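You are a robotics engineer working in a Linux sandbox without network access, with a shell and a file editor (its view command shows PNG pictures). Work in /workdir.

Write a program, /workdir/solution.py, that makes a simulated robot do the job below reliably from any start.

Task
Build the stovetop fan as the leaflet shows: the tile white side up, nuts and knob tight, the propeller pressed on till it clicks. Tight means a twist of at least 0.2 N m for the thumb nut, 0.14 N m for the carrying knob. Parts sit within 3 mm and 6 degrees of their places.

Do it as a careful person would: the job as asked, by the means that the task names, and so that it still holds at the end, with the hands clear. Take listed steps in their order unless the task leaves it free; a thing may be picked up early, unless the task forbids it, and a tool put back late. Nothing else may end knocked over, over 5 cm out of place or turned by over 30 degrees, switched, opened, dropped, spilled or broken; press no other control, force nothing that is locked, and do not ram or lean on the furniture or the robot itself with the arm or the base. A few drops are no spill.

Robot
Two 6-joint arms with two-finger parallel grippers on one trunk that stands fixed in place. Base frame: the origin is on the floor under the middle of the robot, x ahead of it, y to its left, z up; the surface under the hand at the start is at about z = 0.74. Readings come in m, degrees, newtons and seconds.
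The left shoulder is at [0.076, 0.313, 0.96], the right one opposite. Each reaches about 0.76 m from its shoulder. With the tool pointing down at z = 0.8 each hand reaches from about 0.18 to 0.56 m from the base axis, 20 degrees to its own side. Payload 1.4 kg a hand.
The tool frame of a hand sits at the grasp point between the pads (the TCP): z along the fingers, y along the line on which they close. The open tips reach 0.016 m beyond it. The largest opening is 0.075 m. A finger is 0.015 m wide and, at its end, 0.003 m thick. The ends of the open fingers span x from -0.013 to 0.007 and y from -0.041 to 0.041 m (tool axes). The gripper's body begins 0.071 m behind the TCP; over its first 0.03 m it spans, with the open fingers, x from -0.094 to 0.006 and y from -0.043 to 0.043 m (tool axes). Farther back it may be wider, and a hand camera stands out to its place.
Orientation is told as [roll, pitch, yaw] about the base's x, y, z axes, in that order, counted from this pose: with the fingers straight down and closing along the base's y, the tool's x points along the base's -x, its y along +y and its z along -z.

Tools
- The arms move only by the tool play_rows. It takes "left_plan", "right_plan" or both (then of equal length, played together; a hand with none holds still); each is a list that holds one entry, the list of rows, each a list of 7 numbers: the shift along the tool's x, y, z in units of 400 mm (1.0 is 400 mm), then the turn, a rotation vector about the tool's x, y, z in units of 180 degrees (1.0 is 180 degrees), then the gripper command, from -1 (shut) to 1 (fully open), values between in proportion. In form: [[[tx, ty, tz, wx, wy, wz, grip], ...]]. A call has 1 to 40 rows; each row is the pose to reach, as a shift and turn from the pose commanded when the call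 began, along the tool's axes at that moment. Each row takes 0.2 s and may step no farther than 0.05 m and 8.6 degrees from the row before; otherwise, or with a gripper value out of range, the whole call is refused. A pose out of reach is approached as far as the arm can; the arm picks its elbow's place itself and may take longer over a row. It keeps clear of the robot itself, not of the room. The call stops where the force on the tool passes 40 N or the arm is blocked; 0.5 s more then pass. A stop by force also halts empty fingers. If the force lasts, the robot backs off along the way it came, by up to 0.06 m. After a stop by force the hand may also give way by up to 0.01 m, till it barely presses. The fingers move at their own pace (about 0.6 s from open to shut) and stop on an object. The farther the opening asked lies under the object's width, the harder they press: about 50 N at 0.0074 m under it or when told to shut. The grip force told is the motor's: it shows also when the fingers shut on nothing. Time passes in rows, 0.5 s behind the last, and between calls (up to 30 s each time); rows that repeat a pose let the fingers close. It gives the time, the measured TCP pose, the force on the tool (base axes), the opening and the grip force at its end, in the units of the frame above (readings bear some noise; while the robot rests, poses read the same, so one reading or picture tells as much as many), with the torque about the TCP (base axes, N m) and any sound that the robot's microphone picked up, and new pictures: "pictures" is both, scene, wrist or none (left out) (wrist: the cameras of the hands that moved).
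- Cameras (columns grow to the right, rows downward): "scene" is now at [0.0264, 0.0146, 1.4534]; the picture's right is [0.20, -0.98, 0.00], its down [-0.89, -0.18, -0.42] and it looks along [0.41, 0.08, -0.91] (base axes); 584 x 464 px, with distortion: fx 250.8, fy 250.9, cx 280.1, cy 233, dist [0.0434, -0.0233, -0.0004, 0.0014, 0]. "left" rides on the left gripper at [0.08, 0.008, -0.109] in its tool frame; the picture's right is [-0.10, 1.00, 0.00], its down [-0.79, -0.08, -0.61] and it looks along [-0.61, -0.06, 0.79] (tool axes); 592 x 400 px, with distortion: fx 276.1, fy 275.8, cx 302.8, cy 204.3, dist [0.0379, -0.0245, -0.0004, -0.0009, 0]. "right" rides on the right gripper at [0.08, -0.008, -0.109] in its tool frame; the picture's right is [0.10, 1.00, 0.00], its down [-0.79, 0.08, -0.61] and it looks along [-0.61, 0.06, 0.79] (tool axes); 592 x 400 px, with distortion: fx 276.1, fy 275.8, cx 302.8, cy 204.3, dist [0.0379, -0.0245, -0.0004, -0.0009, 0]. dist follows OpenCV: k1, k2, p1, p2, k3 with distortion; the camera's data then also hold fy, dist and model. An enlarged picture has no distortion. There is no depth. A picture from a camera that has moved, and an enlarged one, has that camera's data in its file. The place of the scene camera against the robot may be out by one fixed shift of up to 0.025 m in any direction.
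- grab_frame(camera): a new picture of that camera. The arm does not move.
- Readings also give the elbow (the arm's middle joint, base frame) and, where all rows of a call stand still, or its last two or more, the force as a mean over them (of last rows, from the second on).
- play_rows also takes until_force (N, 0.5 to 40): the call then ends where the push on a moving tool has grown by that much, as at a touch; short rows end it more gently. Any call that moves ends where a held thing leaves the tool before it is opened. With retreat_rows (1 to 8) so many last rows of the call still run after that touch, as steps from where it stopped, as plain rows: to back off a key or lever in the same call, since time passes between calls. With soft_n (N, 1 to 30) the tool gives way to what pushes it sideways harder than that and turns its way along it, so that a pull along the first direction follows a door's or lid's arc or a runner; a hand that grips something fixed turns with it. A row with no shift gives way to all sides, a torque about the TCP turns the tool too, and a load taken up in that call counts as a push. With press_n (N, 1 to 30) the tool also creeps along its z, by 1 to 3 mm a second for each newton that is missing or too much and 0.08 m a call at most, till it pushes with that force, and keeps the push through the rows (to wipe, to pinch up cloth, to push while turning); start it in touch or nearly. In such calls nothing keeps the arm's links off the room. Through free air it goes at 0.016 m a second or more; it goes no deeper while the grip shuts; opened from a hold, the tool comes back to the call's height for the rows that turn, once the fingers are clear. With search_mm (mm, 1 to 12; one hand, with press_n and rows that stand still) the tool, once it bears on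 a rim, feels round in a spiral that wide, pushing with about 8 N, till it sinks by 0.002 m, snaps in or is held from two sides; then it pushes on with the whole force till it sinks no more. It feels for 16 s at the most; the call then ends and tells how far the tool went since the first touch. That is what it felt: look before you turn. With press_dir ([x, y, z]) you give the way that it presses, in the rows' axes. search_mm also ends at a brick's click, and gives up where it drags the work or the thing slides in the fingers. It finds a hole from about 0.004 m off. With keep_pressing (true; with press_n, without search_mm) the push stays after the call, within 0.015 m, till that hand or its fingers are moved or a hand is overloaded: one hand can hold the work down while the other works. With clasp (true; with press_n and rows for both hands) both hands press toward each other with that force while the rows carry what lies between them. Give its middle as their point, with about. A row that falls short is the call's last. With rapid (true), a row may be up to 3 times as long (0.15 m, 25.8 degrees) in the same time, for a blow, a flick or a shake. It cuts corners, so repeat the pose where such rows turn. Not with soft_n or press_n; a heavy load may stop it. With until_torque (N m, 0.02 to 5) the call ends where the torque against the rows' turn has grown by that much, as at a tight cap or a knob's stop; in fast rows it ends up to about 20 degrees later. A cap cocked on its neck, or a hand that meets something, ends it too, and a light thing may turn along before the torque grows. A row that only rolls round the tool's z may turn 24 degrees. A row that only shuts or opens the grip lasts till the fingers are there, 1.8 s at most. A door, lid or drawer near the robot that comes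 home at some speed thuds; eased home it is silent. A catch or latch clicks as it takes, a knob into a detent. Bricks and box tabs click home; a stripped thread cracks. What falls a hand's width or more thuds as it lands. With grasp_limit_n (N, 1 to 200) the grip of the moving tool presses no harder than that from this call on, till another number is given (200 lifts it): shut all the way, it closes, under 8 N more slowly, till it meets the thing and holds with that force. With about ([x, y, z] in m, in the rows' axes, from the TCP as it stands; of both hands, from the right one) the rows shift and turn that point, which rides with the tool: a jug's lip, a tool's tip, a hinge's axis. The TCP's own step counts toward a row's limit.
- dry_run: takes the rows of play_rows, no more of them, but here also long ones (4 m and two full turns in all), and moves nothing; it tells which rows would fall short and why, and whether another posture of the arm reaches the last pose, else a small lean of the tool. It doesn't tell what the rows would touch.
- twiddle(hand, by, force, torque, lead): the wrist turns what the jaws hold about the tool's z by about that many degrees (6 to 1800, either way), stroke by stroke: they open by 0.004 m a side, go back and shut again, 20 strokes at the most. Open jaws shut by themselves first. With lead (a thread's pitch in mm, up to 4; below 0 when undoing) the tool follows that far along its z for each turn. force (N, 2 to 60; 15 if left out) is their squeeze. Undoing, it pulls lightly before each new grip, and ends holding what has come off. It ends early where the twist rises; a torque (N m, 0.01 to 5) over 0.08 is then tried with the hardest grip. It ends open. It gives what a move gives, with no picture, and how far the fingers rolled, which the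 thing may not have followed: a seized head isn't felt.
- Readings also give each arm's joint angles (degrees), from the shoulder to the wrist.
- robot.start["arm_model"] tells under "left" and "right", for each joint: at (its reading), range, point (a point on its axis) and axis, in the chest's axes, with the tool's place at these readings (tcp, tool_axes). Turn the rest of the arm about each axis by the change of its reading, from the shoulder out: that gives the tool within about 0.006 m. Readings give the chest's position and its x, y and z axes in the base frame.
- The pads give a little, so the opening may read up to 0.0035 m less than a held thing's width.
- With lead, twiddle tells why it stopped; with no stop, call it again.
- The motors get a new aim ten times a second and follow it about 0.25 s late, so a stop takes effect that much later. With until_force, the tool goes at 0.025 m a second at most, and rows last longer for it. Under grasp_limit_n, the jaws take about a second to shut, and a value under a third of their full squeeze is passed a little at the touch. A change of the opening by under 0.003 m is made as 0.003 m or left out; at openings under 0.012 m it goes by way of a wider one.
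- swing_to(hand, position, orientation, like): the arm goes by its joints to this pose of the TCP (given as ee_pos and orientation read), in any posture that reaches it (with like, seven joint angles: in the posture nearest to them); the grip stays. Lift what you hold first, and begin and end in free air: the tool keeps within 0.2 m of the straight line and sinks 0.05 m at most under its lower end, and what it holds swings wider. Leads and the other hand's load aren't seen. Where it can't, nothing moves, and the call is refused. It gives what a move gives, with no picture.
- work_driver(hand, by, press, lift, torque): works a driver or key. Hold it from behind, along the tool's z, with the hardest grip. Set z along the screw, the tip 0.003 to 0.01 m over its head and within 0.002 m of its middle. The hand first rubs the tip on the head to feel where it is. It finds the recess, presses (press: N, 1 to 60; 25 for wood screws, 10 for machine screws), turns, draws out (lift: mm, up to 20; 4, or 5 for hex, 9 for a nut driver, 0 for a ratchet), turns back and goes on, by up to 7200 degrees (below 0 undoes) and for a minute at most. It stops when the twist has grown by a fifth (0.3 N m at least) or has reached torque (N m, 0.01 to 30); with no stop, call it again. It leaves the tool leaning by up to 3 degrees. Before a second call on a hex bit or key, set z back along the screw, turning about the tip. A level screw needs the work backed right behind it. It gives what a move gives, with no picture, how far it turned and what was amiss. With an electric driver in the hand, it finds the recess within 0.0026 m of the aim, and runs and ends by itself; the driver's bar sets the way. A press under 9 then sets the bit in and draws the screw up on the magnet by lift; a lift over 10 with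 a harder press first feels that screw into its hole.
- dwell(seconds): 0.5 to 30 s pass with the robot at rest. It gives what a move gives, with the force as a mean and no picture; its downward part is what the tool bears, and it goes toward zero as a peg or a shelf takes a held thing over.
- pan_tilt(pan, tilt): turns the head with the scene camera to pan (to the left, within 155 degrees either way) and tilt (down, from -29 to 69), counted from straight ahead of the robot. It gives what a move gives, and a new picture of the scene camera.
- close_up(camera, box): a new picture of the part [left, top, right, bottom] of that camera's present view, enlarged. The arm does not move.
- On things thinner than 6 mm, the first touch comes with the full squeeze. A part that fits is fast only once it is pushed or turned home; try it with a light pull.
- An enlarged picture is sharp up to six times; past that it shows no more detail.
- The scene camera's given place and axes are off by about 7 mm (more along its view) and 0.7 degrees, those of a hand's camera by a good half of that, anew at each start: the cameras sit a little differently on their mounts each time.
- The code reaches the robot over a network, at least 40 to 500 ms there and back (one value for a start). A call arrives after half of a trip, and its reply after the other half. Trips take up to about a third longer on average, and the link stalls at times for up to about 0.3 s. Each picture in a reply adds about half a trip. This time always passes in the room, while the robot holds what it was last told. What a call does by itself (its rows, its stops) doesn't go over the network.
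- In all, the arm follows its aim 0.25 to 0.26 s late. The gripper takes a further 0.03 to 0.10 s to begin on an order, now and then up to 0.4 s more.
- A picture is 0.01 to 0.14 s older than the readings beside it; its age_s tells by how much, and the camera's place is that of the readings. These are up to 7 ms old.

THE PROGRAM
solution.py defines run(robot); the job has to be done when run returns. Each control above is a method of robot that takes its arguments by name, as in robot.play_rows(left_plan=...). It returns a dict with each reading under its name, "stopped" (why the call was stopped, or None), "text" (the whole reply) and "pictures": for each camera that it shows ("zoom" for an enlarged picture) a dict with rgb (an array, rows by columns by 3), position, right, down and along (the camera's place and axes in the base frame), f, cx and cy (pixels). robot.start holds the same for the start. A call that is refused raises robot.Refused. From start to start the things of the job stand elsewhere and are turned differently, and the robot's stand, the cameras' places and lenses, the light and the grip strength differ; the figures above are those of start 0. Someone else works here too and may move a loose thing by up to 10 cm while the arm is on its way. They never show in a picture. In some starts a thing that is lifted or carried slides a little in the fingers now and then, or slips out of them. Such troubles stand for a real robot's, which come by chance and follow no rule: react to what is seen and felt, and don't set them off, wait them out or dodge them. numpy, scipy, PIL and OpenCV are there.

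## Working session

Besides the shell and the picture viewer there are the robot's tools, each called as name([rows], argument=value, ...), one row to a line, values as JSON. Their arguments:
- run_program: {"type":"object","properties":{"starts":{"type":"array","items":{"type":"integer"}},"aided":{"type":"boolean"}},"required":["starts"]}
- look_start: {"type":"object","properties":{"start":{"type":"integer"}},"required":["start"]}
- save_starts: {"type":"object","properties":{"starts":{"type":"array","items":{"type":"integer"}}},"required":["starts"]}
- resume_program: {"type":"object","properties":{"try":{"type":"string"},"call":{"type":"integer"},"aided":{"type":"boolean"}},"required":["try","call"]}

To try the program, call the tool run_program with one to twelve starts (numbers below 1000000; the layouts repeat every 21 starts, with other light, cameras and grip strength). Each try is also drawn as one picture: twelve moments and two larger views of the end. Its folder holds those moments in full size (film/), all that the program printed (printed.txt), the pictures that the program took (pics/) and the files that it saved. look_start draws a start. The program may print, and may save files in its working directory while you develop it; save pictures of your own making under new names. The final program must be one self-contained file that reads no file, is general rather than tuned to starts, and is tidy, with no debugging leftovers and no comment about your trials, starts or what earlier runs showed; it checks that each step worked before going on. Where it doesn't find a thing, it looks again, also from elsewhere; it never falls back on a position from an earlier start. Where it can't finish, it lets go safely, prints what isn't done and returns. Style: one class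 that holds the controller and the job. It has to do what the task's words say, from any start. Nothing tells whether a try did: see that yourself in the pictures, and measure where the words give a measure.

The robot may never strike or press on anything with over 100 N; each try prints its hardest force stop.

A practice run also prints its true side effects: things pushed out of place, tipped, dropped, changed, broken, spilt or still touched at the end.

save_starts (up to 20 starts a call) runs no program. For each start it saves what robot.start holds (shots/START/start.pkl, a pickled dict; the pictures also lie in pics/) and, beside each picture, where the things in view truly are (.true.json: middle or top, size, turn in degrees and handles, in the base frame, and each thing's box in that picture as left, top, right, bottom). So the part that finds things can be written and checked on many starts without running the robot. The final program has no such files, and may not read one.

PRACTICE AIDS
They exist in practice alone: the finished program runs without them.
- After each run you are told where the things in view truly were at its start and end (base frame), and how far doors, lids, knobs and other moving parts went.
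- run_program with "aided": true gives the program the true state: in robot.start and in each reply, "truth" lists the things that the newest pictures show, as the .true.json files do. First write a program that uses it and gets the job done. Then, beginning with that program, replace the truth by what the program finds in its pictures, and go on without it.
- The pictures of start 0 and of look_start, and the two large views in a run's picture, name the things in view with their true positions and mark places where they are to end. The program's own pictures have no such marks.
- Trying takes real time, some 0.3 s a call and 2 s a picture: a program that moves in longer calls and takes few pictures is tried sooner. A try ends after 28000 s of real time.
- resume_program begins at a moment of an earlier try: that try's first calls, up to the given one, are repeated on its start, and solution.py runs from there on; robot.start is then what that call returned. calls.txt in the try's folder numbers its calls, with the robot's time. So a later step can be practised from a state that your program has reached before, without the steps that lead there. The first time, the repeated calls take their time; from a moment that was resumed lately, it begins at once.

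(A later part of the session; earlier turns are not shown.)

```bash
cd /workdir && cat src/p_job.py && cat src/m_handling.py
```

```text
    # ------------------------------------------------------------ the job

    def get_ready(self):
        """Finds out where the cameras and the tools truly are, and where the parts lie."""
        for arm in self.arms.values():
            self.find_mount(arm)
        self.cameras["scene"] = make_picture(self.call("pan_tilt", pan=0, tilt=55)["pictures"]["scene"])
        self.survey()
        if self.foot.pose is None:
            self.search(self.foot)
        self.calibrate()
        self.survey()

    def choose(self, name):
        """The loose part of that name that lies on the fan already, or else nearest to it."""
        return min((part for part in self.parts if part.name == name),
                   key=lambda part: np.inf if part.pose is None else np.linalg.norm((part.pose - self.foot.pose)[:2, 3]))

    def review(self, part, seat, travel):
        """After a setback: looks whether a part that was let go on the fan, or is lost, sits in its place."""
        seat = seat @ shift(z=travel / 2)
        error = self.measure(None, part, seat)
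        part.pose = None if error is None else self.foot.pose @ seat @ error
        part.fitted = error is not None and is_seated(part.kind, error, travel / 2)

    def fit(self, name, seat, place, *details, torque=0, site=SITE):
        """Places a part of that name by the given means, tightens it if it has a thread, checks it, and
        counts it to the fan from then on."""
        fan, part, arm, travel = self.foot, self.choose(name), None, THREAD if torque else 0
        if part.fitted or part.pose is None:
            self.review(part, seat, travel)
        if not part.fitted:
            self.shove(site)
            part.height, part.twist = travel, 0
            arm = place(part, seat @ shift(z=travel), *details)
        if torque:
            self.screw_down(part, seat, torque)
        self.seats[name] = seat if torque else self.confirm(arm, part, seat)
        fan.shape = union(fan.shape, moved(part.shape, self.seats[name]))
        self.parts = [other for other in self.parts if other is not part]

    def steps(self):
        """The leaflet's steps, by name."""
        def spacer(x):
            self.fit("spacer", shift(x, 0, 74), self.insert, 29, (0, 10, 20))

        def nut(x):
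            self.fit("nut", shift(x, 0, 90.6), self.insert, 6.4, (0, 10), SIDES, 2.5, torque=.43)

        return {
            "finding the parts": self.get_ready,
            "the foot": self.set_up_foot,
            "the thermometer": lambda: self.fit("thermometer", shift(0, -58, 8), self.lean_in, 5, (35, 40), -Y),
            "the tile": lambda: self.fit("tile", shift(0, 0, 73.4), self.lean_in, 2.9, (0, 10, 20)),
            "the first spacer": lambda: spacer(60),
            "the second spacer": lambda: spacer(-60),
            "the finned block": lambda: self.fit("block", shift(0, 0, 84), self.insert, 19, (0, 10, 20), [self.rear.side]),
            "the first thumb nut": lambda: nut(-60),
            "the second thumb nut": lambda: nut(60),
            "the knob": lambda: self.fit("knob", self.seats["block"] @ shift(z=91.5), self.insert, 3.2, (0, 10),
                                         SIDES, 2.5, torque=.34),
            "the motor": lambda: self.fit("motor", self.seats["block"] @ shift(0, -26.4, 39.6), self.slot_in, 28.2, (40, 45)),
            "the propeller": lambda: self.fit("propeller", self.seats["motor"] @ shift(0, -31.5, 15) @ turn(X, 90),
                                              self.press_on, site=ABEAM),
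        }

    def free_hands(self):
        """Puts down what the hands hold, and draws them back."""
        self.viewers = []
        for arm in self.arms.values():
            part = arm.load
            self.ease(arm)
            if part is not None and arm.width < part.kind.width - 5:
                part.pose, part.hand, arm.load, arm.sag = None, None, None, arm.bare_sag
        for arm in sorted(self.arms.values(), key=lambda arm: arm.load is None):
            if arm.load is not None:
                self.slide(arm, shift(*35 * (self.tool(arm) @ arm.load.in_hand)[:3, 2]) @ self.tool(arm), free=False)
            elif self.room(arm)(arm.q) < 20 or self.tool(arm)[2, 3] < TABLE + 120:
                self.grip(arm, min(OPEN, arm.width + 12))
                self.withdraw(arm)
        for arm in self.arms.values():
            if arm.load is not None:
                self.park(self.other(arm))
                self.put(arm.load, self.plan_hop(arm.load, [arm.load.way])[1])

    def attempt(self, task):
        """Does a task; after a setback, frees the hands, looks round and tries again. Tells whether it worked."""
        for attempt in range(6):
            try:
                if attempt:
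                    self.free_hands()
                    self.survey()
                task()
                return True
            except (Setback, self.robot.Refused) as setback:
                print(f"setback: {setback}")
        return False

    def clear_away(self):
        self.free_hands()
        for arm in self.arms.values():
            self.park(arm)

    def build(self):
        left = self.steps()
        for name, step in list(left.items()):
            if not self.attempt(step):
                break
            del left[name]
        self.attempt(self.clear_away)
        print("not done: " + ", ".join(left) if left else "the fan is built")


def run(robot):
    FanBuilder(robot).build()
    # ------------------------------------------------------------ picking up and putting down

    def efforts(self, part, pose, ways, spare, opening, obstacles=None):
        """Yields those ways to grip the part that have room at this pose, and how awkward they are."""
        on_fan = [self.foot] if pose[2, 3] > TABLE + 4 else []
        obstacles, balls = obstacles or self.obstacles([part, *on_fan], 7), gripper_balls(opening)
        near = pack([planes @ inv(place) for shape, place in [(part.shape, pose), *[(fan.shape, fan.pose) for fan in on_fan]]
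                     for planes in shape["solids"]])
        for way in ways:
            arm, hold = self.arms[way.side], pose @ grasp(part.kind, way)
            q = self.joints(arm, hold)
            if joint_margin(q) <= spare:
                continue
            over = self.joints(arm, backed(hold) if on_fan else shift(z=15) @ backed(hold))
            margin = min(joint_margin(q), joint_margin(over) + 3)
            if margin > spare:
                placed, raised = (arm_balls(arm.side, angles + arm.offsets, balls) for angles in (q, over))
                if clearance(np.r_[placed, raised], obstacles) > 1.5 and clearance(placed, near) > 1.5:
                    yield way, abs(way.tilt) + 2 * max(0, 20 - margin) + abs(q[5]) / 8 + abs(q[4] - 90) / 8

    def usable(self, part, pose, ways, spare=4, choice=25, opening=None, obstacles=None):
        """Those ways to grip the part that have room at this pose, the easiest first."""
        rated = dict(self.efforts(part, pose, ways, spare, opening or part.kind.opening, obstacles))
        return [way for way in sorted(rated, key=rated.get) if rated[way] < min(rated.values()) + choice]

    def grips(self, part, obstacles=None):
        """The few easiest ways in which each hand can grip the part where it stands."""
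        return [way for side in SIDES
                for way in self.usable(part, resting(part.pose), self.ways(part, TILTS, [side]), obstacles=obstacles)[:4]]

    def ways(self, part, tilts=TILTS, sides=SIDES):
        return [Way(side, azimuth, tilt) for side in sides for azimuth in part.kind.azimuths for tilt in tilts]

    def in_site(self, part, pose):
        """Whether the part would be in the way of the fan or of the hand in front of it, or be boxed in by the fan."""
        x, y, _ = apply(inv(SITE) @ pose, part.shape["point"][::8]).T
        if np.any((np.abs(x) < 100) & (y > -230) & (y < 95)):
            return True
        return np.hypot(x, y).min() < 200 and not any(self.efforts(
            part, pose, self.ways(part, (20, 35, 0)), 8, part.kind.opening, self.obstacles(self.parts, 7, FAN_ROOM)))

    def is_vacant(self, part, pose, keep_clear):
        """Whether the part can stand at this pose, clear of the other parts, of some points and of the building site."""
        points = apply(pose, part.shape["point"][::8])[:, :2]
        others = [apply(other.pose, other.shape["point"][::8]) for other in self.parts
                  if other is not part and other.pose is not None and other.hand is None]
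        return (all(cdist(points, other[:, :2]).min() > 35 for other in [*others, *keep_clear])
                and (part is self.foot or not self.in_site(part, pose)))

    def plan_hop(self, part, ways, wanted=None, keep_clear=()):
        """One of the ways to grip the part, and a place to put it from which it can be gripped as
        wanted, or at least more easily than now."""
        @functools.cache
        def worth(x, y, yaw):
            pose = standing(x, y, yaw)
            if not self.is_vacant(part, pose, keep_clear):
                return 0
            return 2 if wanted is None or any(self.efforts(part, pose, wanted, 14, part.kind.opening)) else 1

        spots = sorted(SPOTS, key=lambda spot: np.linalg.norm(spot - part.pose[:2, 3]))
        best = (-np.inf, None, None)
        for spot, way in itertools.product(spots, ways):
            outward = heading(spot - shoulder(way.side)[:2]) - way.azimuth
            for swing in (0, -20, 20, -40, 40, -60, 60, -80, 80):
                pose = standing(*spot, outward + swing)
                merit = worth(*spot, (outward + swing) * bool(part.kind.period))
                score = self.random.random() * 30 - np.linalg.norm(spot - [400, 0]) / 5 + abs(swing) / 4
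                if (merit == 2 or merit and score > best[0]) and self.usable(part, pose, [way], 8):
                    if merit == 2:
                        return way, pose
                    best = (score, way, pose)
        if best[1] is None:
            raise Setback(f"there is no place to put the {part.name}")
        return best[1:]

    def hop(self, part, wanted=None, keep_clear=()):
        """Moves a part on the table toward where it can be gripped as wanted."""
        ways = self.grips(part)
        if ways:
            way, pose = self.plan_hop(part, ways, wanted, keep_clear)
            self.pick(part, way)
            self.put(part, pose)
        elif keep_clear:
            raise Setback(f"no hand can take the {part.name}")
        else:
            self.make_reachable(part)

    def make_reachable(self, part):
        """For a part that no hand can grip: moves aside what is in the way, or draws the part nearer."""
        others = [other for other in self.parts if other is not part and not other.fitted and other.pose is not None]
        pose, choices = resting(part.pose), []
        courses = [(self.arms[way.side], [pose @ grasp(part.kind, way), shift(z=15) @ backed(pose @ grasp(part.kind, way))],
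                    gripper_balls(part.kind.opening)) for way in self.grips(part, self.obstacles([part, *others], 7))]
        for arm, tools, balls in courses or self.drags(part):
            swept = np.concatenate([arm_balls(arm.side, inverse(arm.side, tool), balls) for tool in tools])
            blockers = [other for other in others if clearance(swept, pack(moved(other.shape, other.pose)["solids"])) < 10]
            choices.append((sum(other.kind.size for other in blockers), blockers, swept, arm, tools))
        if not choices:
            raise Setback(f"no hand can reach the {part.name}")
        _, blockers, swept, arm, tools = min(choices, key=lambda choice: choice[0])
        if blockers:
            self.hop(blockers[0], None, [swept[swept[:, 2] - swept[:, 3] < TABLE + 110]])
        else:
            self.draw_nearer(part, arm, tools)

    def drags(self, part):
        """Yields the ways to draw the part nearer under the shut finger tips: arm, poses of the tool, balls."""
        top = resting(part.pose) @ shift(*part.kind.top)
        for arm, roll, swing in itertools.product(self.arms.values(), (90, -90), (0, -25, 25)):
            azimuth = heading(top[:3, 3] - shoulder(arm.side))
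            out, way = turn(Z, azimuth)[:3, 0], turn(Z, azimuth + swing)[:3, 0]
            tool = shift(*top[:3, 3] + out * min(9, part.kind.width / 3) + 2.4 * Z)
            tool = tool @ pointing(azimuth, 58) @ turn(Z, roll) @ shift(z=-TIP[2])
            tools = [shift(*-way * distance) @ tool for distance in (0, 45, 90)]
            balls = np.r_[gripper_balls(0), part_balls(part.shape, inv(tool) @ resting(part.pose))]
            if all(joint_margin(self.joints(arm, pose)) > 2 for pose in tools):
                yield arm, tools, balls

    def draw_nearer(self, part, arm, tools):
        """Presses the shut finger tips lightly on the part and draws it along the table."""
        believed, way = part.pose[:3, 3], (tools[-1] - tools[0])[:3, 3]
        self.park(self.other(arm))
        self.grip(arm, 0)
        for move, up, reach in ((self.travel, 40, 22), (self.slide, 12, 6)):
            move(arm, shift(*part.pose[:3, 3] - believed + up * Z) @ tools[0])
            self.approach(part, arm, reach)
        tool = shift(*part.pose[:3, 3] - believed) @ tools[0]
        self.slide(arm, tool, .2, False)
        self.bear(arm, -3.5 * Z, [0, 0, TIP[2]])
        self.slide(arm, tool, .2, False)
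        self.slide(arm, shift(*way) @ tool, .15, False)
        self.ease(arm)
        self.slide(arm, shift(z=40) @ self.tool(arm))
        part.pose = shift(*way) @ part.pose
        self.approach(part, arm, 25)

    def fetch(self, part, wanted):
        """Gets the part into a hand in one of the wanted ways, with regrips on the table as needed."""
        if part.pose is None:
            self.search(part)
        if part is self.block:
            self.find_front(part)
        for _ in range(7):
            ways = self.usable(part, resting(part.pose), wanted, 8)
            if ways:
                self.pick(part, ways[0])
                return ways[0]
            self.hop(part, wanted)
        raise Setback(f"the {part.name} does not come to lie as needed")

    def pick(self, part, way):
        arm, kind = self.arms[way.side], part.kind
        hold = grasp(kind, way)
        self.park(self.other(arm))
        self.grip(arm, kind.opening)
        self.travel(arm, shift(z=15) @ backed(part.pose @ hold))
        self.approach(part, arm, 22)
        self.slide(arm, backed(upright(part.pose) @ hold))
        self.approach(part, arm, 6)
        self.slide(arm, upright(part.pose) @ hold, free=False)
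        for attempt in range(8):
            if not self.sight(part, arm.side, 3):
                raise Setback(f"the {part.name} is not between the fingers")
            goal = upright(part.pose) @ hold
            miss = (apply(goal, kind.pad) - apply(self.tool(arm), kind.pad)) * [1, 1, 2]
            if np.linalg.norm(miss) < 1.8 + attempt / 5 + kind.size / 100:
                break
            self.nudge(arm, goal, kind.pad, np.diag([1, 1, 2, .7, .7, .7]), False)
        self.grip(arm, 0)
        part.in_hand, part.hold = centred(inv(self.tool(arm)) @ upright(part.pose), hold), hold
        part.hand, part.way, part.width, part.clarity, part.fitted, arm.load = arm, way, arm.width, .8, False, part
        self.inspect(arm)
        arm.bare_sag, arm.moves = arm.sag, np.full(6, 0 if kind.size > 50 else 2)
        self.slide(arm, shift(z=40) @ self.tool(arm) @ shift(z=-10))
        self.inspect(arm)

    def inspect(self, arm, picture=None, strict=True):
        """Checks that the hand holds its part, and finds how it sits between the fingers."""
        part = arm.load
        if not -5 < arm.width - part.kind.width < 2.5:
            raise Setback(f"the fingers do not hold the {part.name}")
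        picture = picture or self.zoom(arm.side, apply(self.tool(arm) @ part.in_hand, part.shape["point"]), 6)
        pad = self.tool(arm) @ shift(*part.kind.pad)
        pose, expected = self.tool(arm) @ part.in_hand, self.tool(arm) @ centred(part.in_hand, part.hold)
        known = ([picture], leeway([4, .4, 4, .7, 4, 1], inv(pose) @ pad), self.blockers([part]))
        found, quality = fit_pose(part.shape, pose, *known, 1, expected)
        if quality < part.clarity - .1:
            guesses = [pad @ turn(Y, angle) @ inv(pad) @ pose for angle in range(-20, 21, 5)]
            other, merit = max(fit_pose(part.shape, pose, *known, 3, expected), search_pose(part.shape, guesses, *known),
                               key=lambda fit: fit[1])
            if merit > quality + .04:
                found, quality = other, merit
        if quality >= SEEN:
            part.in_hand, part.clarity = inv(self.tool(arm)) @ found, quality
        elif strict:
            raise Setback(f"the {part.name} does not show between the fingers")

    def put(self, part, pose):
        """Stands the held part on the table."""
        arm = part.hand
        self.travel(arm, shift(z=30) @ pose @ inv(part.in_hand))
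        self.inspect(arm, strict=False)
        self.slide(arm, shift(z=6) @ pose @ inv(part.in_hand))
        self.slide(arm, shift(z=-4) @ pose @ inv(part.in_hand), .1, False)
        self.release(arm, part.kind.opening)
        part.pose, part.fitted = upright(part.pose, TABLE), False
        self.withdraw(arm)
        self.approach(part, arm, 10)

    def release(self, arm, opening):
        part = arm.load
        part.pose, part.hand, part.fitted, arm.load = self.tool(arm) @ part.in_hand, None, True, None
        arm.sag = arm.bare_sag
        self.let_go(arm, opening)

    def withdraw(self, arm):
        self.slide(arm, backed(self.tool(arm)))

    def set_up_foot(self):
        """Clears the building site and stands the foot on it."""
        for part in self.parts[1:] * 3:
            if part.pose is not None and self.in_site(part, resting(part.pose)):
                self.hop(part)
        self.fetch(self.foot, self.usable(self.foot, SITE, self.ways(self.foot), 8, 100))
        self.put(self.foot, SITE)
        self.calibrate()
        self.foot.fitted = True
```

```bash
cd /workdir && cat src/a_geometry.py src/b_shapes.py src/c_parts.py
```

```text
"""Builds the stovetop fan. Lengths are in mm, angles in degrees, poses are 4 x 4 matrices."""
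import functools
import itertools
from collections import namedtuple
from types import SimpleNamespace

import cv2
import numpy as np
from scipy.optimize import least_squares
from scipy.spatial import ConvexHull
from scipy.spatial.distance import cdist
from scipy.spatial.transform import Rotation

TABLE = 740.0
X, Y, Z = np.eye(3)


# ---------------------------------------------------------------- poses

def shift(x=0.0, y=0.0, z=0.0):
    pose = np.eye(4)
    pose[:3, 3] = x, y, z
    return pose


def turn(axis, degrees):
    return from_twist(np.r_[0, 0, 0, np.asarray(axis, float) * degrees])


def from_twist(twist):
    """The pose that a shift and a rotation vector stand for."""
    pose = shift(*twist[:3])
    pose[:3, :3] = cv2.Rodrigues(np.radians(twist[3:]))[0]
    return pose


def to_twist(pose):
    return np.r_[pose[:3, 3], Rotation.from_matrix(pose[:3, :3]).as_rotvec(degrees=True)]


def inv(pose):
    return np.linalg.inv(pose)


def apply(pose, points):
    return np.asarray(points, float) @ pose[:3, :3].T + pose[:3, 3]


def unit(vectors):
    vectors = np.asarray(vectors, float)
    return vectors / (np.linalg.norm(vectors, axis=-1, keepdims=True) + 1e-12)


def wrap(degrees, period=360.0):
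    return (degrees + period / 2) % period - period / 2


def heading(vector):
    return float(np.degrees(np.arctan2(vector[1], vector[0])))


def angle_between(a, b):
    return float(np.degrees(np.arccos(np.clip(unit(a) @ unit(b), -1, 1))))


def align(a, b):
    """The smallest rotation that takes direction a to direction b."""
    return turn(unit(np.cross(a, b)), angle_between(a, b))


def standing(x, y, yaw, z=TABLE):
    return shift(x, y, z) @ turn(Z, yaw)


def upright(pose, z=None):
    """The pose without its tilt."""
    return standing(*pose[:2, 3], heading(pose[:3, 0]), pose[2, 3] if z is None else z)


def resting(pose):
    """The pose of a part that stands on the table, if it is about that low, or else level."""
    return upright(pose, TABLE if pose[2, 3] < TABLE + 12 else None)


def blend(a, b, share):
    """The pose that lies the given share of the way from a to b."""
    return a @ from_twist(to_twist(inv(a) @ b) * share)
# ---------------------------------------------------------------- shapes
# A shape holds convex solids (as planes, for what hides what) and points on its edges. Each edge
# point has a tangent, the normals of its two faces, a weight, the share of that weight which is
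# left when both faces show, and a colour cue: the weights on log R, G and B whose sum is greater
# inside the outline than outside.

ANY, DARK, LIGHT, WARM = (0, 0, 0), (-.3, -.4, -.3), (1, -.3, -.3), (1, -.5, -.5)
EDGE_FIELDS = ("point", "tangent", "face1", "face2", "crease", "weight", "cue")


def circle(radius, x=0.0, y=0.0):
    angles = np.radians(np.arange(0, 360, 4))
    return np.c_[x + radius * np.cos(angles), y + radius * np.sin(angles)]


def rectangle(x0, x1, y0, y1):
    return np.array([[x0, y0], [x1, y0], [x1, y1], [x0, y1]], float)


def rounded(corners, radius):
    """A convex counter-clockwise outline with its corners rounded off."""
    corners, points = np.asarray(corners, float), []
    for before, corner, after in zip(np.roll(corners, 1, 0), corners, np.roll(corners, -1, 0)):
        a, b = unit(corner - before), unit(after - corner)
        bend = np.radians(wrap(heading(b) - heading(a)))
        centre = corner - a * radius * np.tan(bend / 2) + radius * np.array([-a[1], a[0]])
        angles = np.radians(heading(a) - 90) + np.linspace(0, bend, 7)
        points += list(centre + radius * np.c_[np.cos(angles), np.sin(angles)])
    return np.array(points)


def edge_points(point, tangent, face1, face2, weight, cue, crease=.4):
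    count = len(point)
    values = (point, tangent, face1, face2, crease, weight, cue)
    widths = (3, 3, 3, 3, 0, 0, 3)
    shape = {name: np.broadcast_to(np.asarray(value, float), (count, 3) if width else (count,))
             for name, value, width in zip(EDGE_FIELDS, values, widths)}
    return dict(shape, solids=[])


NOTHING = edge_points(np.zeros((0, 3)), X, X, X, 0, ANY)


def outline_sides(outline):
    sides = np.roll(outline, -1, 0) - outline
    along = np.c_[unit(sides), np.zeros(len(sides))]
    return np.linalg.norm(sides, axis=1), along, np.cross(along, Z)


def rim(outline, z, step, weight=1.0, cue=ANY, up=1, hole=False, crease=.4):
    """The edge where an outline's wall meets a flat face that looks up or down."""
    lengths, along, outward = outline_sides(outline)
    ends = np.cumsum(lengths)
    count = max(6, int(ends[-1] / step + .37))
    way = (np.arange(count) + .5) * ends[-1] / count
    k = np.searchsorted(ends, way)
    point = np.c_[outline[k], np.full(count, z)] + along[k] * (way - ends[k] + lengths[k])[:, None]
    return edge_points(point, along[k], up * Z, outward[k] * (-1 if hole else 1), weight, cue, crease)


def solid(outline, z0, z1):
    """A convex prism that hides things but has no edges to look for."""
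    coarse = outline[::max(1, len(outline) // 14)]
    outward = outline_sides(coarse)[2]
    planes = np.c_[outward, -np.sum(outward[:, :2] * coarse, 1)]
    return dict(NOTHING, solids=[np.r_[planes, [[0, 0, 1, -z1], [0, 0, -1, z0]]]])


def prism(outline, z0, z1, step, top=1.0, bottom=1.0, sides=1.0, cue=ANY):
    """A convex prism; top, bottom and sides tell how much these edges count."""
    parts = [solid(outline, z0, z1)]
    if top:
        parts.append(rim(outline, z1, step, top, cue))
    if bottom:
        parts.append(rim(outline, z0, step, bottom, cue, up=-1))
    if sides:
        outward = outline_sides(outline)[2]
        count = max(1, int((z1 - z0) / step + .37))
        heights = z0 + (np.arange(count) + .5) * (z1 - z0) / count
        k = np.repeat(np.arange(len(outline)), count)
        face1, face2 = outward[k - 1], outward[k]
        parts.append(edge_points(np.c_[outline[k], np.tile(heights, len(outline))], Z, face1, face2,
                                 sides, cue, crease=.4 * (np.sum(face1 * face2, 1) < .85)))
    return union(*parts)


def lathe(profile, step, cue):
    """A turned shape from its profile: radius, height, and how much that edge counts as an outline and
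    as a crease. The profile runs from the underside outward and up."""
    profile, ring = np.array(profile, float), circle(1)
    out = np.c_[ring, np.zeros(len(ring))]
    slopes = unit(np.diff(np.r_[[[0, profile[0, 1]]], profile[:, :2], [[0, profile[-1, 1]]]], axis=0))
    faces = [out * up - Z * outward for outward, up in slopes]
    parts = []
    for (radius, z, weight, crease), below, above in zip(profile, faces, faces[1:]):
        k = np.linspace(0, len(ring), min(len(ring), int(6.3 * radius / step)), endpoint=False).astype(int)
        if weight:
            parts.append(edge_points(out[k] * radius + Z * z, np.cross(Z, out[k]), below[k], above[k], weight, cue, crease))
    for a, b in zip(profile, profile[1:]):
        if abs(a[0] - b[0]) < .01:
            parts.append(prism(circle(a[0]), a[1], b[1], step, 0, 0, min(a[2], b[2]), cue))
        elif b[1] - a[1] > .3:
            parts.append(hull(np.r_[out[::6] * a[0] + Z * a[1], out[::6] * b[0] + Z * b[1]]))
    return union(*parts)


def hull(corners):
    """The convex solid round some corners."""
    return dict(NOTHING, solids=[np.unique(ConvexHull(corners).equations.round(6), axis=0)])


def rounded_box(halves, radius, step, cue):
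    parts = []
    for k in range(3):
        a, b, c = np.roll(halves, -k)
        edges = prism(rounded(rectangle(-a, a, -b, b), radius), radius - c, c - radius, step, 0, 0, cue=cue)
        parts.append(moved(edges, turn(unit([1, 1, 1]), 120 * k)))
    return union(*parts)


def union(*shapes):
    merged = {name: np.concatenate([shape[name] for shape in shapes]) for name in EDGE_FIELDS}
    return dict(merged, solids=[planes for shape in shapes for planes in shape["solids"]])


def moved(shape, pose):
    turned = {name: shape[name] @ pose[:3, :3].T for name in ("tangent", "face1", "face2")}
    return dict(shape, **turned, point=apply(pose, shape["point"]),
                solids=[planes @ inv(pose) for planes in shape["solids"]])


def hidden(points, eye, solids, margin):
    """Which points lie behind one of the solids, each grown by the margin."""
    result = np.zeros(len(points), bool)
    for planes in solids:
        start = points @ planes[:, :3].T + planes[:, 3] - margin
        rate = (eye - points) @ planes[:, :3].T
        crossing = -start / np.where(np.abs(rate) < 1e-9, 1e-9, rate)
        enter = np.where(rate < 0, crossing, 0).max(1)
        leave = np.where(rate >= 0, crossing, 1).min(1)
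        result |= np.maximum(enter, 0) < np.minimum(leave, 1)
    return result
# ---------------------------------------------------------------- the parts
# Each part's origin is on its underside; the front of the fan is -y.

def square(half):
    return rectangle(-half, half, -half, half)


def foot_shape():
    base = rounded([(64.9, 49.8), (-64.9, 49.8), (-64.9, -30.2), (-40, -86.9), (40, -86.9), (64.9, -30.2)], 13.7)
    ring = union(rim(circle(23.1), 7.7, 2, .6, up=-1), rim(circle(23.1), 11.9, 2, .6, crease=1),
                 rim(circle(20.5), 12.6, 2, .6, hole=True, crease=1))
    return union(prism(base, 0, 7.3, 3, cue=DARK), solid(rectangle(-24, 24, -15, 15), 8, 66),
                 solid(rectangle(-38, 38, -15, 15), 8, 16), solid(rectangle(-36, 36, -15, 15), 56, 66),
                 prism(rectangle(-74.7, 74.7, -25.6, 25.6), 66.3, 73.4, 2.5, cue=DARK),
                 *[prism(circle(3, x), 73.4, 102, 1.5, top=0, bottom=0, cue=LIGHT) for x in (-60, 60)],
                 rim(square(23.7), 76, 3, .3), rim(square(23.7), 73.4, 3, .3, up=-1), rim(square(20.7), 76, 3, .3, hole=True),
                 moved(ring, shift(y=-58)))


def block_shape():
    fins = [rim(rectangle(x - 1.2, x + 1.2, -25.9, 25.9), 87.7, 3, .5) for x in np.linspace(-22.7, 22.7, 7)]
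    lips = [prism(rectangle(x - 3.8, x + 3.8, -32.7, -29.8), 39.5, 67.6, 2, bottom=0, cue=DARK) for x in (-19.4, 19.4)]
    walls = [solid(rectangle(x - 2, x + 2, -29.9, -25.9), 39.5, 65.6) for x in (-21.4, 21.4)]
    return union(prism(rectangle(-75, 75, -26, 26), 0, 6.4, 2.5, bottom=.3, sides=.3),
                 *[rim(circle(3.5, x), 6.4, 1.2, hole=True) for x in (-60, 60)],
                 prism(rectangle(-23.9, 23.9, -25.9, 25.9), 6.4, 87.4, 3, top=0, bottom=0, sides=.4), *fins,
                 prism(rectangle(-23.8, 23.8, -9, 9), 87.7, 91.4, 2, bottom=0, sides=0),
                 prism(circle(2.9), 91.4, 100, 1.5, top=0, bottom=0, sides=.4), *lips, *walls,
                 prism(rectangle(-23.4, 23.4, -32.6, -25.9), 36, 39.5, 2, cue=DARK))


def pocket_evidence(block, pose, picture, blockers):
    """Above zero if the picture shows the block's pocket where this pose has it, below zero if it does not."""
    pose = fit_pose(block, pose, [picture], leeway([3, 3, 3, 1, 1, 2]), blockers, 1.5)[0]
    edges = visible_edges(block, pose, picture, blockers)
    edges["offset"], edges["merit"] = edge_candidates(picture, edges, 4)
    trust = match_edges(edges, edges["pixel"], np.hypot(.6, .15 * edges["scale"]))[1]
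    telling = (edges["point"][:, 1] < -26.5) & (np.abs(block["tangent"][edges["index"], 2]) < .5)
    return (trust - .37) @ (edges["weight"] * telling)


def motor_shape():
    shaft = union(prism(circle(1.9), 29, 42.7, 1, top=.3, bottom=0, sides=.3), rim(circle(5), 29, 1, .5))
    return union(prism(rectangle(-18.9, 18.9, -3, 0), .5, 29.5, 1.2, top=.6, bottom=0, sides=.15),
                 moved(rounded_box([14.8, 12, 15], 2.5, 1.2, WARM), shift(0, -15, 15)),
                 moved(shaft, shift(z=15) @ turn(X, 90)))


def propeller_shape():
    side = np.c_[[10, 25, 40, 52, 64, 74, 78, 79.2], [5.5, 10.8, 16.5, 19.2, 17.9, 15.5, 10.1, 5]]
    blade = prism(np.r_[side * [1, -1], side[::-1]], -.5, .5, 3, sides=0, cue=WARM)
    blade = moved(dict(blade, crease=0 * blade["crease"]), shift(z=7.4) @ turn(X, 17.6))
    return union(*[moved(blade, turn(Z, angle)) for angle in (0, 90, 180, 270)],
                 prism(circle(10.4), 0, 25.5, 1, top=0, bottom=.3, cue=DARK),
                 rim(circle(10.4), 25.5, 1, cue=DARK, crease=0), rim(circle(6.5), 29.3, 1, .5, cue=DARK, crease=0))


def kind(shape, colour, spread, size, middle, period, width, grip, floor, azimuths=range(0, 360, 15), pad=(0, 0, 11),
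         slack=(2.5, 4)):
    """A kind of part. It shows as a patch of that colour and size round its middle, and looks the
    same after a turn by its period (0: any turn). It is that wide where it is gripped, with the
    tool's point pad at its point grip, the finger tips above its floor, from one of the azimuths.
    It counts as seated if it is shifted and tilted by less than the slack."""
    gripped = np.linalg.norm(shape["point"][:, :2] - grip[:2], axis=1) < width / 2 + 1
    return SimpleNamespace(shape=shape, colour=colour, spread=spread, size=size, middle=np.array(middle, float),
                           period=period, width=width, grip=grip, floor=floor, azimuths=azimuths, pad=np.array(pad),
                           slack=slack, keyed=len(azimuths) <= 4, opening=min(75, width + 30),
                           top=(*grip[:2], shape["point"][gripped, 2].max()))


WHITE, BRASS = (.29, -.03, .5), (.52, .6, -.05)
KINDS = {
    "foot": kind(foot_shape(), (.33, -.04, -.85), (.15, .12, .3), 110, (0, -8, 40), 360,
                 51.4, (0, 0, 70), 50, (0, 180), (-4, 0, 3)),
    "propeller": kind(propeller_shape(), BRASS, (.15, .2, .45), 150, (0, 0, 8), 90, 20.8, (0, 0, 21), 13),
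    "block": kind(block_shape(), (.36, .07, .05), (.15, .15, .3), 100, (0, 0, 35), 360,
                  49.8, (0, 0, 79), 70, (0, 90, 180, 270), (-2, 0, 7)),
    "motor": kind(motor_shape(), (1.07, .08, -.5), (.25, .15, .4), 34, (0, -14, 20), 360,
                  30, (0, -18, 15), 4, (90,), (0, 0, 10)),
    "tile": kind(union(prism(square(20.1), 9.5, 10.2, 1.5, bottom=0, sides=0, cue=LIGHT),
                       prism(square(19.8), 0.3, 6.6, 1.5, top=0, cue=WARM), solid(square(19), 6, 9.5)),
                 WHITE, (.15, .12, .25), 40, (0, 0, 9), 90, 40, (0, 0, 7), 4.5, (0, 90, 180, 270), slack=(1.6, 2.5)),
    "thermometer": kind(union(lathe([(18.5, 0, .7, 0), (19, 1, 1, .5), (19, 12.7, 1, .7), (17.6, 14.25, 1, .7)], 1.5, WARM),
                              rim(circle(16.3), 14.5, 1.2, 1.5, cue=LIGHT, crease=.7)),
                        WHITE, (.18, .18, .25), 34, (0, 0, 14), 0, 38, (0, 0, 9), 3.7),
    "knob": kind(union(prism(circle(9), 0, 13.5, 1, top=0, cue=WARM), prism(circle(14.9), 13.5, 25.1, 1, cue=WARM)),
                 (.5, .25, .15), (.13, .13, .3), 32, (0, 0, 21), 0, 30, (0, 0, 18), 12, slack=(3.5, 9)),
    "spacer": kind(union(prism(circle(10.95), .3, 9.5, .9, cue=WARM), rim(circle(3.45), 9.5, .9, hole=True)),
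                   (.78, .43, -.2), (.13, .15, .3), 22, (0, 0, 7), 0, 22, (0, 0, 7), 2),
    "nut": kind(union(prism(circle(13.35), 4, 12.9, 1, cue=WARM), rim(circle(3.1), 14, .7, hole=True)),
                BRASS, (.2, .27, .45), 27, (0, 0, 11), 0, 26.7, (0, 0, 8), 3, range(0, 360, 10), slack=(3.5, 9)),
}


Way = namedtuple("Way", "side azimuth tilt")    # a way to grip a part


def grasp(kind, way):
    """The tool's pose in a part's frame when it grips the part."""
    pose = shift(*kind.grip) @ pointing(way.azimuth, way.tilt) @ shift(*-kind.pad)
    return shift(z=max(0, kind.floor - apply(pose, [7, 0, 16])[2])) @ pose


def centred(in_hand, hold):
    """A part's pose in the hand once the pads have drawn it to their middle and square to them."""
    return from_twist(to_twist(in_hand @ hold) * [1, 0, 1, 0, 1, 0]) @ inv(hold)


def backed(tool):
    """The pose from which the tool comes to a grip."""
    return shift(z=20) @ tool @ shift(z=-20)


def is_seated(kind, error, travel=0):
    """Whether a part that is this far off its seat sits in it; it may be higher or lower by the travel."""
    (x, y, z), (shifted, tilted) = error[:3, 3], kind.slack
    return np.linalg.norm([x, y, max(0, abs(z) - travel)]) < shifted and angle_between(error[:3, 2], Z) < tilted
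```

```bash
cd /workdir && cat src/d_vision.py src/e_arms.py src/f_gripper.py
```

```text
# ---------------------------------------------------------------- seeing

def camera_pose(raw):
    pose = shift(*np.asarray(raw["position"]) * 1000)
    pose[:3, :3] = Rotation.from_matrix(np.array([raw["right"], raw["down"], raw["along"]], float).T).as_matrix()
    return pose


def make_picture(raw):
    """A picture without distortion, with its camera's pose."""
    rgb, f = np.ascontiguousarray(raw["rgb"]), raw["f"]
    if "dist" in raw:
        lens = np.array([[f, 0, raw["cx"]], [0, raw["fy"], raw["cy"]], [0, 0, 1]])
        ideal = np.array([[f, 0, raw["cx"]], [0, f, raw["cy"]], [0, 0, 1]])
        maps = cv2.initUndistortRectifyMap(lens, np.asarray(raw["dist"], float), None, ideal,
                                           rgb.shape[1::-1], cv2.CV_32FC1)
        rgb = cv2.remap(rgb, *maps, cv2.INTER_CUBIC, borderMode=cv2.BORDER_REPLICATE)
    return {"image": cv2.GaussianBlur(rgb.astype(np.float32), (0, 0), .8), "pose": camera_pose(raw), "f": f,
            "centre": np.array([raw["cx"], raw["cy"]]), "size": np.array(rgb.shape[1::-1])}


def project(picture, points):
    local = apply(inv(picture["pose"]), points)
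    depth = np.maximum(local[..., 2], 1.0)
    return picture["centre"] + picture["f"] * local[..., :2] / depth[..., None], depth


def sight_line(picture, pixel):
    local = np.r_[(np.asarray(pixel) - picture["centre"]) / picture["f"], 1]
    return unit(picture["pose"][:3, :3] @ local)


def visible_edges(shape, pose, picture, blockers=()):
    """The shape's edge points that the picture should show, with their outward image normals."""
    eye = apply(inv(pose), picture["pose"][:3, 3])
    view = unit(eye - shape["point"])
    facing1, facing2 = np.sum(view * shape["face1"], 1), np.sum(view * shape["face2"], 1)
    outline = (facing1 > 0) != (facing2 > 0)
    k = np.flatnonzero(outline | ((facing1 > 0) & (shape["crease"] > 0)))
    world = apply(pose, shape["point"][k])
    pixel, depth = project(picture, world)
    keep = (depth > 20) & np.all((pixel > 3) & (pixel < picture["size"] - 4), 1)
    keep[keep] = ~hidden(shape["point"][k[keep]], eye, shape["solids"], -.2)
    keep[keep] = ~hidden(world[keep], picture["pose"][:3, 3], blockers, 1.0)
    k, world, pixel, depth = k[keep], world[keep], pixel[keep], depth[keep]
    along = project(picture, world + .1 * shape["tangent"][k] @ pose[:3, :3].T)[0] - pixel
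    normal = unit(along[:, ::-1] * [1, -1])
    out = np.where(outline[k, None], shape["face1"][k] + shape["face2"][k], shape["face2"][k])
    outward = project(picture, world + .1 * out @ pose[:3, :3].T)[0] - pixel
    normal *= np.where(np.sum(normal * outward, 1) < 0, -1, 1)[:, None]
    foreshortening = np.minimum(1, np.linalg.norm(along, axis=1) * depth / (.1 * picture["f"]))
    weight = shape["weight"][k] * foreshortening * np.where(outline[k], 1, shape["crease"][k])
    return {"index": k, "point": shape["point"][k], "pixel": pixel, "normal": normal,
            "scale": picture["f"] / depth, "weight": weight, "outline": outline[k],
            "cue": shape["cue"][k] * outline[k, None]}


def edge_candidates(picture, edges, reach):
    """The strongest colour steps within reach (pixels) across each edge point: offsets and merits."""
    offsets = np.arange(-int(reach) - 2, int(reach) + 3, dtype=float)
    normal, profile = edges["normal"], 0
    for aside in (-3, -1.5, 0, 1.5, 3):
        spots = (edges["pixel"] + aside * normal[:, ::-1] * [1, -1])[:, None] + offsets[:, None] * normal[:, None]
        profile = profile + cv2.remap(picture["image"], spots.astype(np.float32), None, cv2.INTER_LINEAR,
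                                      borderMode=cv2.BORDER_REPLICATE) / 5
    step = np.linalg.norm(profile[:, 2:] - profile[:, :-2], axis=2)
    logs = np.log(profile + 12)
    against = np.einsum("nkc,nc->nk", logs[:, 2:] - logs[:, :-2], edges["cue"])[:, 1:-1] > .004
    left, middle, right = step[:, :-2], step[:, 1:-1], step[:, 2:]
    contrast = middle / (profile[:, 2:-2].mean(2) + 40)
    merit = contrast ** 2 / (contrast ** 2 + .07 ** 2) * (1 + np.minimum(contrast, 1)) / 2
    merit *= (middle >= left) & (middle > right) & ~against
    where = offsets[2:-2] + np.clip(.5 * (right - left) / np.maximum(2 * middle - left - right, 1e-6), -.5, .5)
    best = np.argsort(-merit, 1)[:, :4]
    return np.take_along_axis(where, best, 1), np.take_along_axis(merit, best, 1)


def match_edges(edges, pixel, spread):
    """How far across each edge its likely candidate lies, and how sure that is."""
    gaps = edges["offset"] - np.sum((pixel - edges["pixel"]) * edges["normal"], 1)[:, None]
    odds = edges["merit"] ** 1.5 * np.exp(-.5 * (gaps / spread[:, None]) ** 2)
    total = odds.sum(1)
    return np.sum(odds * gaps, 1) / (total + 1e-12), total / (total + .06)


def edge_jacobian(picture, pose, edges):
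    """How the edge points move across their edges (pixels) with a twist of the pose."""
    to_camera = inv(picture["pose"]) @ pose
    local = apply(to_camera, edges["point"])
    normal = edges["normal"]
    pull = np.c_[normal, -np.sum(normal * local[:, :2], 1) / local[:, 2]] * (picture["f"] / local[:, 2:])
    pull = pull @ to_camera[:3, :3]
    return np.c_[pull, np.cross(edges["point"], pull) * np.pi / 180]


def leeway(spreads, frame=np.eye(4)):
    """The stiffness that holds a fit at its expected pose: the spreads tell how far a frame that
    rides on the shape may shift and turn along its own axes."""
    axes = frame[:3, :3].T
    lever = axes @ np.cross(np.eye(3), frame[:3, 3]).T * np.pi / 180
    scaled = np.block([[axes, lever], [np.zeros((3, 3)), axes]]) / np.asarray(spreads, float)[:, None]
    return scaled.T @ scaled


def fit_pose(shape, pose, pictures, stiffness, blockers=(), reach=3.0, expected=None):
    """Draws the shape's edges onto those in the pictures. Gives the pose and the share of edges found."""
    expected = pose if expected is None else expected
    quality = 0.0
    for spread in (reach / 2, reach / 4, reach / 8, 0, 0):
        seen = []
        for picture in pictures:
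            edges = visible_edges(shape, pose, picture, blockers)
            if len(edges["index"]) >= 6:
                edges["spread"] = np.hypot(.6, max(spread, .15) * edges["scale"])
                edges["offset"], edges["merit"] = edge_candidates(picture, edges, 2 + 2.2 * edges["spread"].max())
                seen.append((picture, edges))
        if not seen:
            return pose, 0.0
        for _ in range(4):
            matrix, vector = stiffness.copy(), stiffness @ to_twist(inv(pose) @ expected)
            found = total = 0.0
            for picture, edges in seen:
                gap, trust = match_edges(edges, project(picture, apply(pose, edges["point"]))[0], edges["spread"])
                jacobian = edge_jacobian(picture, pose, edges)
                weight = .4 * trust * edges["weight"] / edges["spread"] ** 2
                matrix += jacobian.T @ (jacobian * weight[:, None])
                vector += jacobian.T @ (gap * weight)
                found += trust @ edges["weight"]
                total += edges["weight"].sum()
            pose = pose @ from_twist(np.linalg.solve(matrix, vector))
            quality = found / (total + 3)
    return pose, quality


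def slide_scores(shape, pose, picture, blockers, reach):
    """How well the shape's edges meet the picture's for shifts across the view of up to reach."""
    edges = visible_edges(shape, pose, picture, blockers)
    if len(edges["index"]) < 6:
        return []
    keep = np.unique(np.linspace(0, len(edges["index"]) - 1, 160).astype(int))
    edges = {name: value[keep] for name, value in edges.items()}
    scale = np.median(edges["scale"])
    stride = int(np.clip(round(reach * scale / 14), 2, 6))
    if ("slopes", stride) not in picture:
        logs = np.log(cv2.GaussianBlur(picture["image"], (0, 0), .55 * stride) + 25) * stride ** .7
        picture["slopes", stride] = np.stack([np.gradient(logs, axis=1), np.gradient(logs, axis=0)], 2)
    count = int(reach * scale / stride) + 1
    line = np.arange(-count, count + 1) * stride
    spots = np.rint(edges["pixel"]).astype(int)
    columns = np.clip(spots[:, 0, None, None] + line[None, None, :], 0, picture["size"][0] - 1)
    rows = np.clip(spots[:, 1, None, None] + line[None, :, None], 0, picture["size"][1] - 1)
    slopes = picture["slopes", stride][rows, columns]
    normal = edges["normal"].astype(np.float32)[:, None, None, :, None]
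    across = (slopes * normal).sum(3)
    along = (slopes * normal[:, :, :, ::-1] * np.float32([[1], [-1]])).sum(3)
    strength = np.maximum(0, np.linalg.norm(across, axis=3) - 1.5 * np.linalg.norm(along, axis=3))
    strength *= np.einsum("nrcj,nj->nrc", across, edges["cue"]) < .003
    scores = np.tensordot(edges["weight"], strength / (strength + .05), 1) / (edges["weight"].sum() + 3)
    peaks = np.argwhere(scores >= cv2.dilate(scores, np.ones((3, 3))))
    peaks = sorted(peaks, key=lambda peak: -scores[tuple(peak)])[:3]
    axes = picture["pose"][:3, :2]
    return [(scores[r, c], shift(*axes @ line[[c, r]] / scale) @ pose) for r, c in peaks]


def search_pose(shape, guesses, pictures, stiffness, blockers=(), reach=10.0, tries=4, level=None):
    """Finds the shape near one of the guessed poses: gives its pose and the share of edges found.
    With a level, the shape is expected at that height."""
    starts = [start for guess in guesses for start in slide_scores(shape, guess, pictures[0], blockers, reach)]
    starts.sort(key=lambda start: -start[0])
    fits = []
    for _, pose in starts[:tries]:
        if level is not None:
            ray = pose[:3, 3] - pictures[0]["pose"][:3, 3]
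            pose = shift(*ray * (level - pose[2, 3]) / min(ray[2], -1)) @ pose
        fits.append(fit_pose(shape, pose, pictures, stiffness, blockers))
    return max(fits, key=lambda fit: fit[1], default=(guesses[0], 0.0))


# ---------------------------------------------------------------- the table seen from above

MAP_CORNER = np.array([880, 640])
MAP_POINTS = np.dstack([*(MAP_CORNER[:, None, None] - np.mgrid[:680, :1280]), np.full((680, 1280), TABLE + 10)])


def table_map(pictures):
    """The pictures as one map, a pixel a millimetre, of red over green, green over blue and
    brightness, each counted from the table's colour."""
    colours = np.zeros(MAP_POINTS.shape, np.float32)
    for picture in pictures:
        pixels = project(picture, MAP_POINTS)[0].astype(np.float32)
        inside = np.all((pixels > 1) & (pixels < picture["size"] - 2), 2)
        colours[inside] = cv2.remap(picture["image"], pixels, None, cv2.INTER_LINEAR)[inside]
    logs = np.log(colours + 10)
    logs -= np.median(logs[200:, 200:-200][colours[200:, 200:-200].any(2)], 0)
    return np.dstack([logs[..., 0] - logs[..., 1], logs[..., 1] - logs[..., 2], logs[..., 1]])


def largest_patch(mask):
    """The convex outline, in pixels, of a mask's largest patch."""
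    outlines = cv2.findContours(mask.astype(np.uint8), cv2.RETR_EXTERNAL, cv2.CHAIN_APPROX_SIMPLE)[0]
    return cv2.convexHull(max(outlines, key=cv2.contourArea))[:, 0] if outlines else np.zeros((1, 2), np.int32)


def colour_spots(chart, allowed, colour, spread, size, count):
    """The points of the map round which a patch of that size best shows the colour."""
    likeness = np.exp(-.5 * np.sum(((chart - colour) / spread) ** 2, 2)) * allowed * (chart[..., 0] > .12)
    score = cv2.GaussianBlur(likeness.astype(np.float32), (0, 0), size / 3)
    spots = []
    for _ in range(count):
        row, column = np.unravel_index(np.argmax(score), score.shape)
        if score[row, column] > .04:
            spots.append((MAP_POINTS[row, column], score[row, column]))
        cv2.circle(score, (int(column), int(row)), int(size), 0, -1)
    return spots


def map_pixels(points, eye):
    """Where points show on the map that is made from pictures taken at the eye."""
    rays = points - eye
    flat = eye[:2] + rays[:, :2] * ((TABLE + 10 - eye[2]) / rays[:, 2:])
    return np.rint(MAP_CORNER - flat)[:, ::-1].astype(np.int32)
# ---------------------------------------------------------------- the arms

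SIDES = {"left": 1, "right": -1}
LOWEST = np.array([-145, -85, 5, -84, 6, -112])
HIGHEST = np.array([170, 115, 170, 84, 174, 112])
SCATTER = np.array([.09, .3, .13, .13, .09, .1])    # how far from the intended angle each joint stops
STIFFNESS = np.radians([80, 80, 80, 10, 10, 10])    # N m for each degree that a joint is short of its command
DOWN = turn(Y, 180)
OPEN = 75.0


def shoulder(side):
    return np.array([60, 300 * SIDES[side], 960.0])


def links(side, q):
    """The poses of upper arm, forearm, wrist, hand and tool at these joint angles."""
    sign = SIDES[side]
    upper = shift(*shoulder(side)) @ turn(Z, -sign * q[0]) @ shift(20) @ turn(Y, q[1])
    fore = upper @ shift(z=264) @ turn(Y, q[2] - 90)
    wrist = fore @ shift(245, 0, 60) @ turn(Y, q[3])
    hand = wrist @ shift(74) @ turn(Z, sign * (q[4] - 90))
    return upper, fore, wrist, hand, hand @ turn(X, -sign * q[5]) @ turn(Y, 90) @ shift(44, 0, 166.3)


def forward(side, q):
    return links(side, q)[-1]


def inverse(side, tool):
    """The joint angles for a pose of the tool; a pose too far away gives a straight elbow."""
    sign = SIDES[side]
    hand = apply(tool, [-44, 0, -166.3]) - shoulder(side)
    axes = turn(Z, -heading(hand)) @ tool
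    pitch = heading([axes[0, 2], -axes[2, 2]])
    swing = np.degrees(np.arcsin(np.clip(axes[1, 2], -1, 1)))
    roll = heading((turn(Z, -swing) @ turn(Y, -pitch) @ axes)[1:3, 1])
    out = np.hypot(*hand[:2]) - 20 - 74 * np.cos(np.radians(pitch))
    up = hand[2] + 74 * np.sin(np.radians(pitch))
    upper, fore = 264, np.hypot(245, 60)
    bend = np.arccos(np.clip((out ** 2 + up ** 2 - upper ** 2 - fore ** 2) / (2 * upper * fore), -1, 1))
    lean = heading([up, out]) - heading([upper + fore * np.cos(bend), fore * np.sin(bend)])
    elbow = np.degrees(bend) + heading([245, 60])
    return np.array([-sign * heading(hand), lean, elbow, pitch - lean - elbow + 90, 90 + sign * swing, -sign * roll])


def joint_margin(q):
    """How many degrees the joints are from their limits; for the elbow, 2 mm of reach count as a degree."""
    reach = 258 * (np.cos(np.radians(5.1)) - np.cos(np.radians(q[2] - 13.8) / 2))
    return min(np.min(q - LOWEST), np.min(HIGHEST - q), q[2] - 24, reach)


def play(q):
    """How far each joint trails its command, by friction; the wrist's grows with the weight on it."""
    return np.array([.43, 1.45, .9, .72 + .65 * abs(np.sin(np.radians(q[1:4].sum()))), .78, .82])


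def within_limits(q):
    return np.clip(q, np.maximum(LOWEST, [-180, -180, 18, -180, 0, -180]), HIGHEST)


def pointing(azimuth, tilt, lean=0.0):
    """A tool that points down, tilted toward the azimuth, with its camera on the other side."""
    return turn(Z, azimuth) @ turn(Y, -tilt) @ turn(X, lean) @ DOWN


def read_pose(reply, side):
    pose = shift(*np.asarray(reply[side + "_ee_pos"]) * 1000)
    pose[:3, :3] = Rotation.from_euler("xyz", reply[side + "_orientation"], degrees=True).as_matrix()
    return pose @ DOWN


def jacobian(side, q, point):
    """How a point of the tool shifts and turns along the tool's axes for a degree of each joint."""
    back = inv(forward(side, q) @ shift(*point))
    return np.array([to_twist(back @ forward(side, q + step / 10) @ shift(*point)) * 10 for step in np.eye(6)]).T
# ---------------------------------------------------------------- the gripper

FINGER = np.array([[16, -4.3, 2.8], [-11.2, -28.7, 7.6], [-30, -45.6, 15.4], [-40, -60, 19.7],
                   [-47, -90, 22.5], [-58, -90, 25]])    # along the tool's z: the far edge's x, the thickness
FLAT = 7.0    # the x of the fingers' flat side, which faces the camera
TIP = np.array([FLAT, 0, 16])
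BODY = np.array([[-44, 0, -115, 54], [-44, 0, -160, 46], [30, 0, -125, 18], [55, 0, -122, 18], [85, 0, -115, 24],
                 *[[x, y, -80, 12] for x in (-88, -66, -44, -22, 0) for y in (-37, -12, 12, 37)]], float)


def both_fingers(shape, opening):
    one = moved(shape, shift(y=opening / 2))
    return union(one, moved(one, np.diag([1.0, -1, 1, 1])))


def finger_outline(opening):
    """The edges of the fingers that the hand's own camera sees."""
    def line(a, b, face1, face2, count, weight=1):
        return edge_points(np.linspace(a, b, count + 2)[1:-1], unit(np.subtract(b, a)), face1, face2, weight, DARK)

    tip, heel = (FLAT, 0, 16), (-4.3, 0, 16)
    outer = [(FLAT, 2.8, 16), (FLAT, 7.6, -11.2), (FLAT, 21.7, -45)]
    inner = [heel, (-18.4, .1, 0), (-45.6, 2, -30)]
    return both_fingers(union(line(tip, outer[0], X, Z, 3, 4), line(tip, heel, -Y, Z, 5),
                              *[line(a, b, X, Y, 18) for a, b in zip(outer, outer[1:])],
                              *[line(a, b, -Y, -X, 16) for a, b in zip(inner, inner[1:])]), opening)


FINGER_SOLIDS = union(*[hull([(x, y, z) for z, far, thick in FINGER[k:k + 2] for x in (far, FLAT) for y in (0, thick)])
                        for k in range(len(FINGER) - 1)])


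def gripper_shape(opening):
    return union(both_fingers(FINGER_SOLIDS, opening), solid(rectangle(-94, 6, -43, 43), -200, -71),
                 solid(rectangle(6, 100, -20, 20), -135, -112))


def finger_points():
    points = []
    for z in np.linspace(16, -58, 12):
        far, thick = (np.interp(-z, -FINGER[:, 0], FINGER[:, k]) for k in (1, 2))
        points += [(x, y, z, 0) for x in np.linspace(far, FLAT, int((FLAT - far) / 12) + 2) for y in (0, thick)]
    return np.array(points)


FINGER_POINTS = finger_points()


def gripper_balls(opening):
    """Balls (x, y, z, radius) that stand for the gripper where room is checked."""
    finger = FINGER_POINTS + [0, opening / 2, 0, 0]
    return np.r_[finger, finger * [1, -1, 1, 1], BODY]


def part_balls(shape, pose):
    points = apply(pose, shape["point"][::max(1, len(shape["point"]) // 150)])
    return np.c_[points, np.zeros(len(points))]


def arm_balls(side, q, tool_balls):
    """The balls of the forearm, the wrist and the tool in the base frame."""
    _, fore, wrist, hand, tool = links(side, q)
    centres = [*apply(fore, [[x, 0, 60] for x in (90, 140, 190)]), wrist[:3, 3], hand[:3, 3]]
    return np.r_[np.c_[centres, np.full(5, 45)], np.c_[apply(tool, tool_balls[:, :3]), tool_balls[:, 3]]]


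def pack(solids):
    """The solids' planes in one array, with the row at which each solid begins."""
    return np.concatenate(solids), np.cumsum([0] + [len(planes) for planes in solids[:-1]])


def clearance(balls, packed):
    planes, starts = packed
    distances = np.maximum.reduceat(planes[:, :3] @ balls[:, :3].T + planes[:, 3:], starts)
    return float(np.min(distances - balls[:, 3]))


def gap(balls, others):
    return float(np.min(cdist(balls[:, :3], others[:, :3]) - balls[:, 3:] - others[:, 3]))


TABLE_TOP = np.array([[0, 0, 1, -TABLE]])
TRUNK = union(solid(rectangle(-90, 176, -460, 460), TABLE, 864), solid(circle(25, -40), TABLE, 1600),
              *[solid(circle(55, *shoulder(side)[:2]), TABLE, 990) for side in SIDES])


def leaflet_solids(outline):
    """The room that the leaflet takes, from its outline on the map: it leans back from its near edge."""
    corners = [(x + back, y, TABLE + up) for x, y in outline for back, up in ((0, 0), (50, 350))]
    return hull(np.array(corners))["solids"]
```

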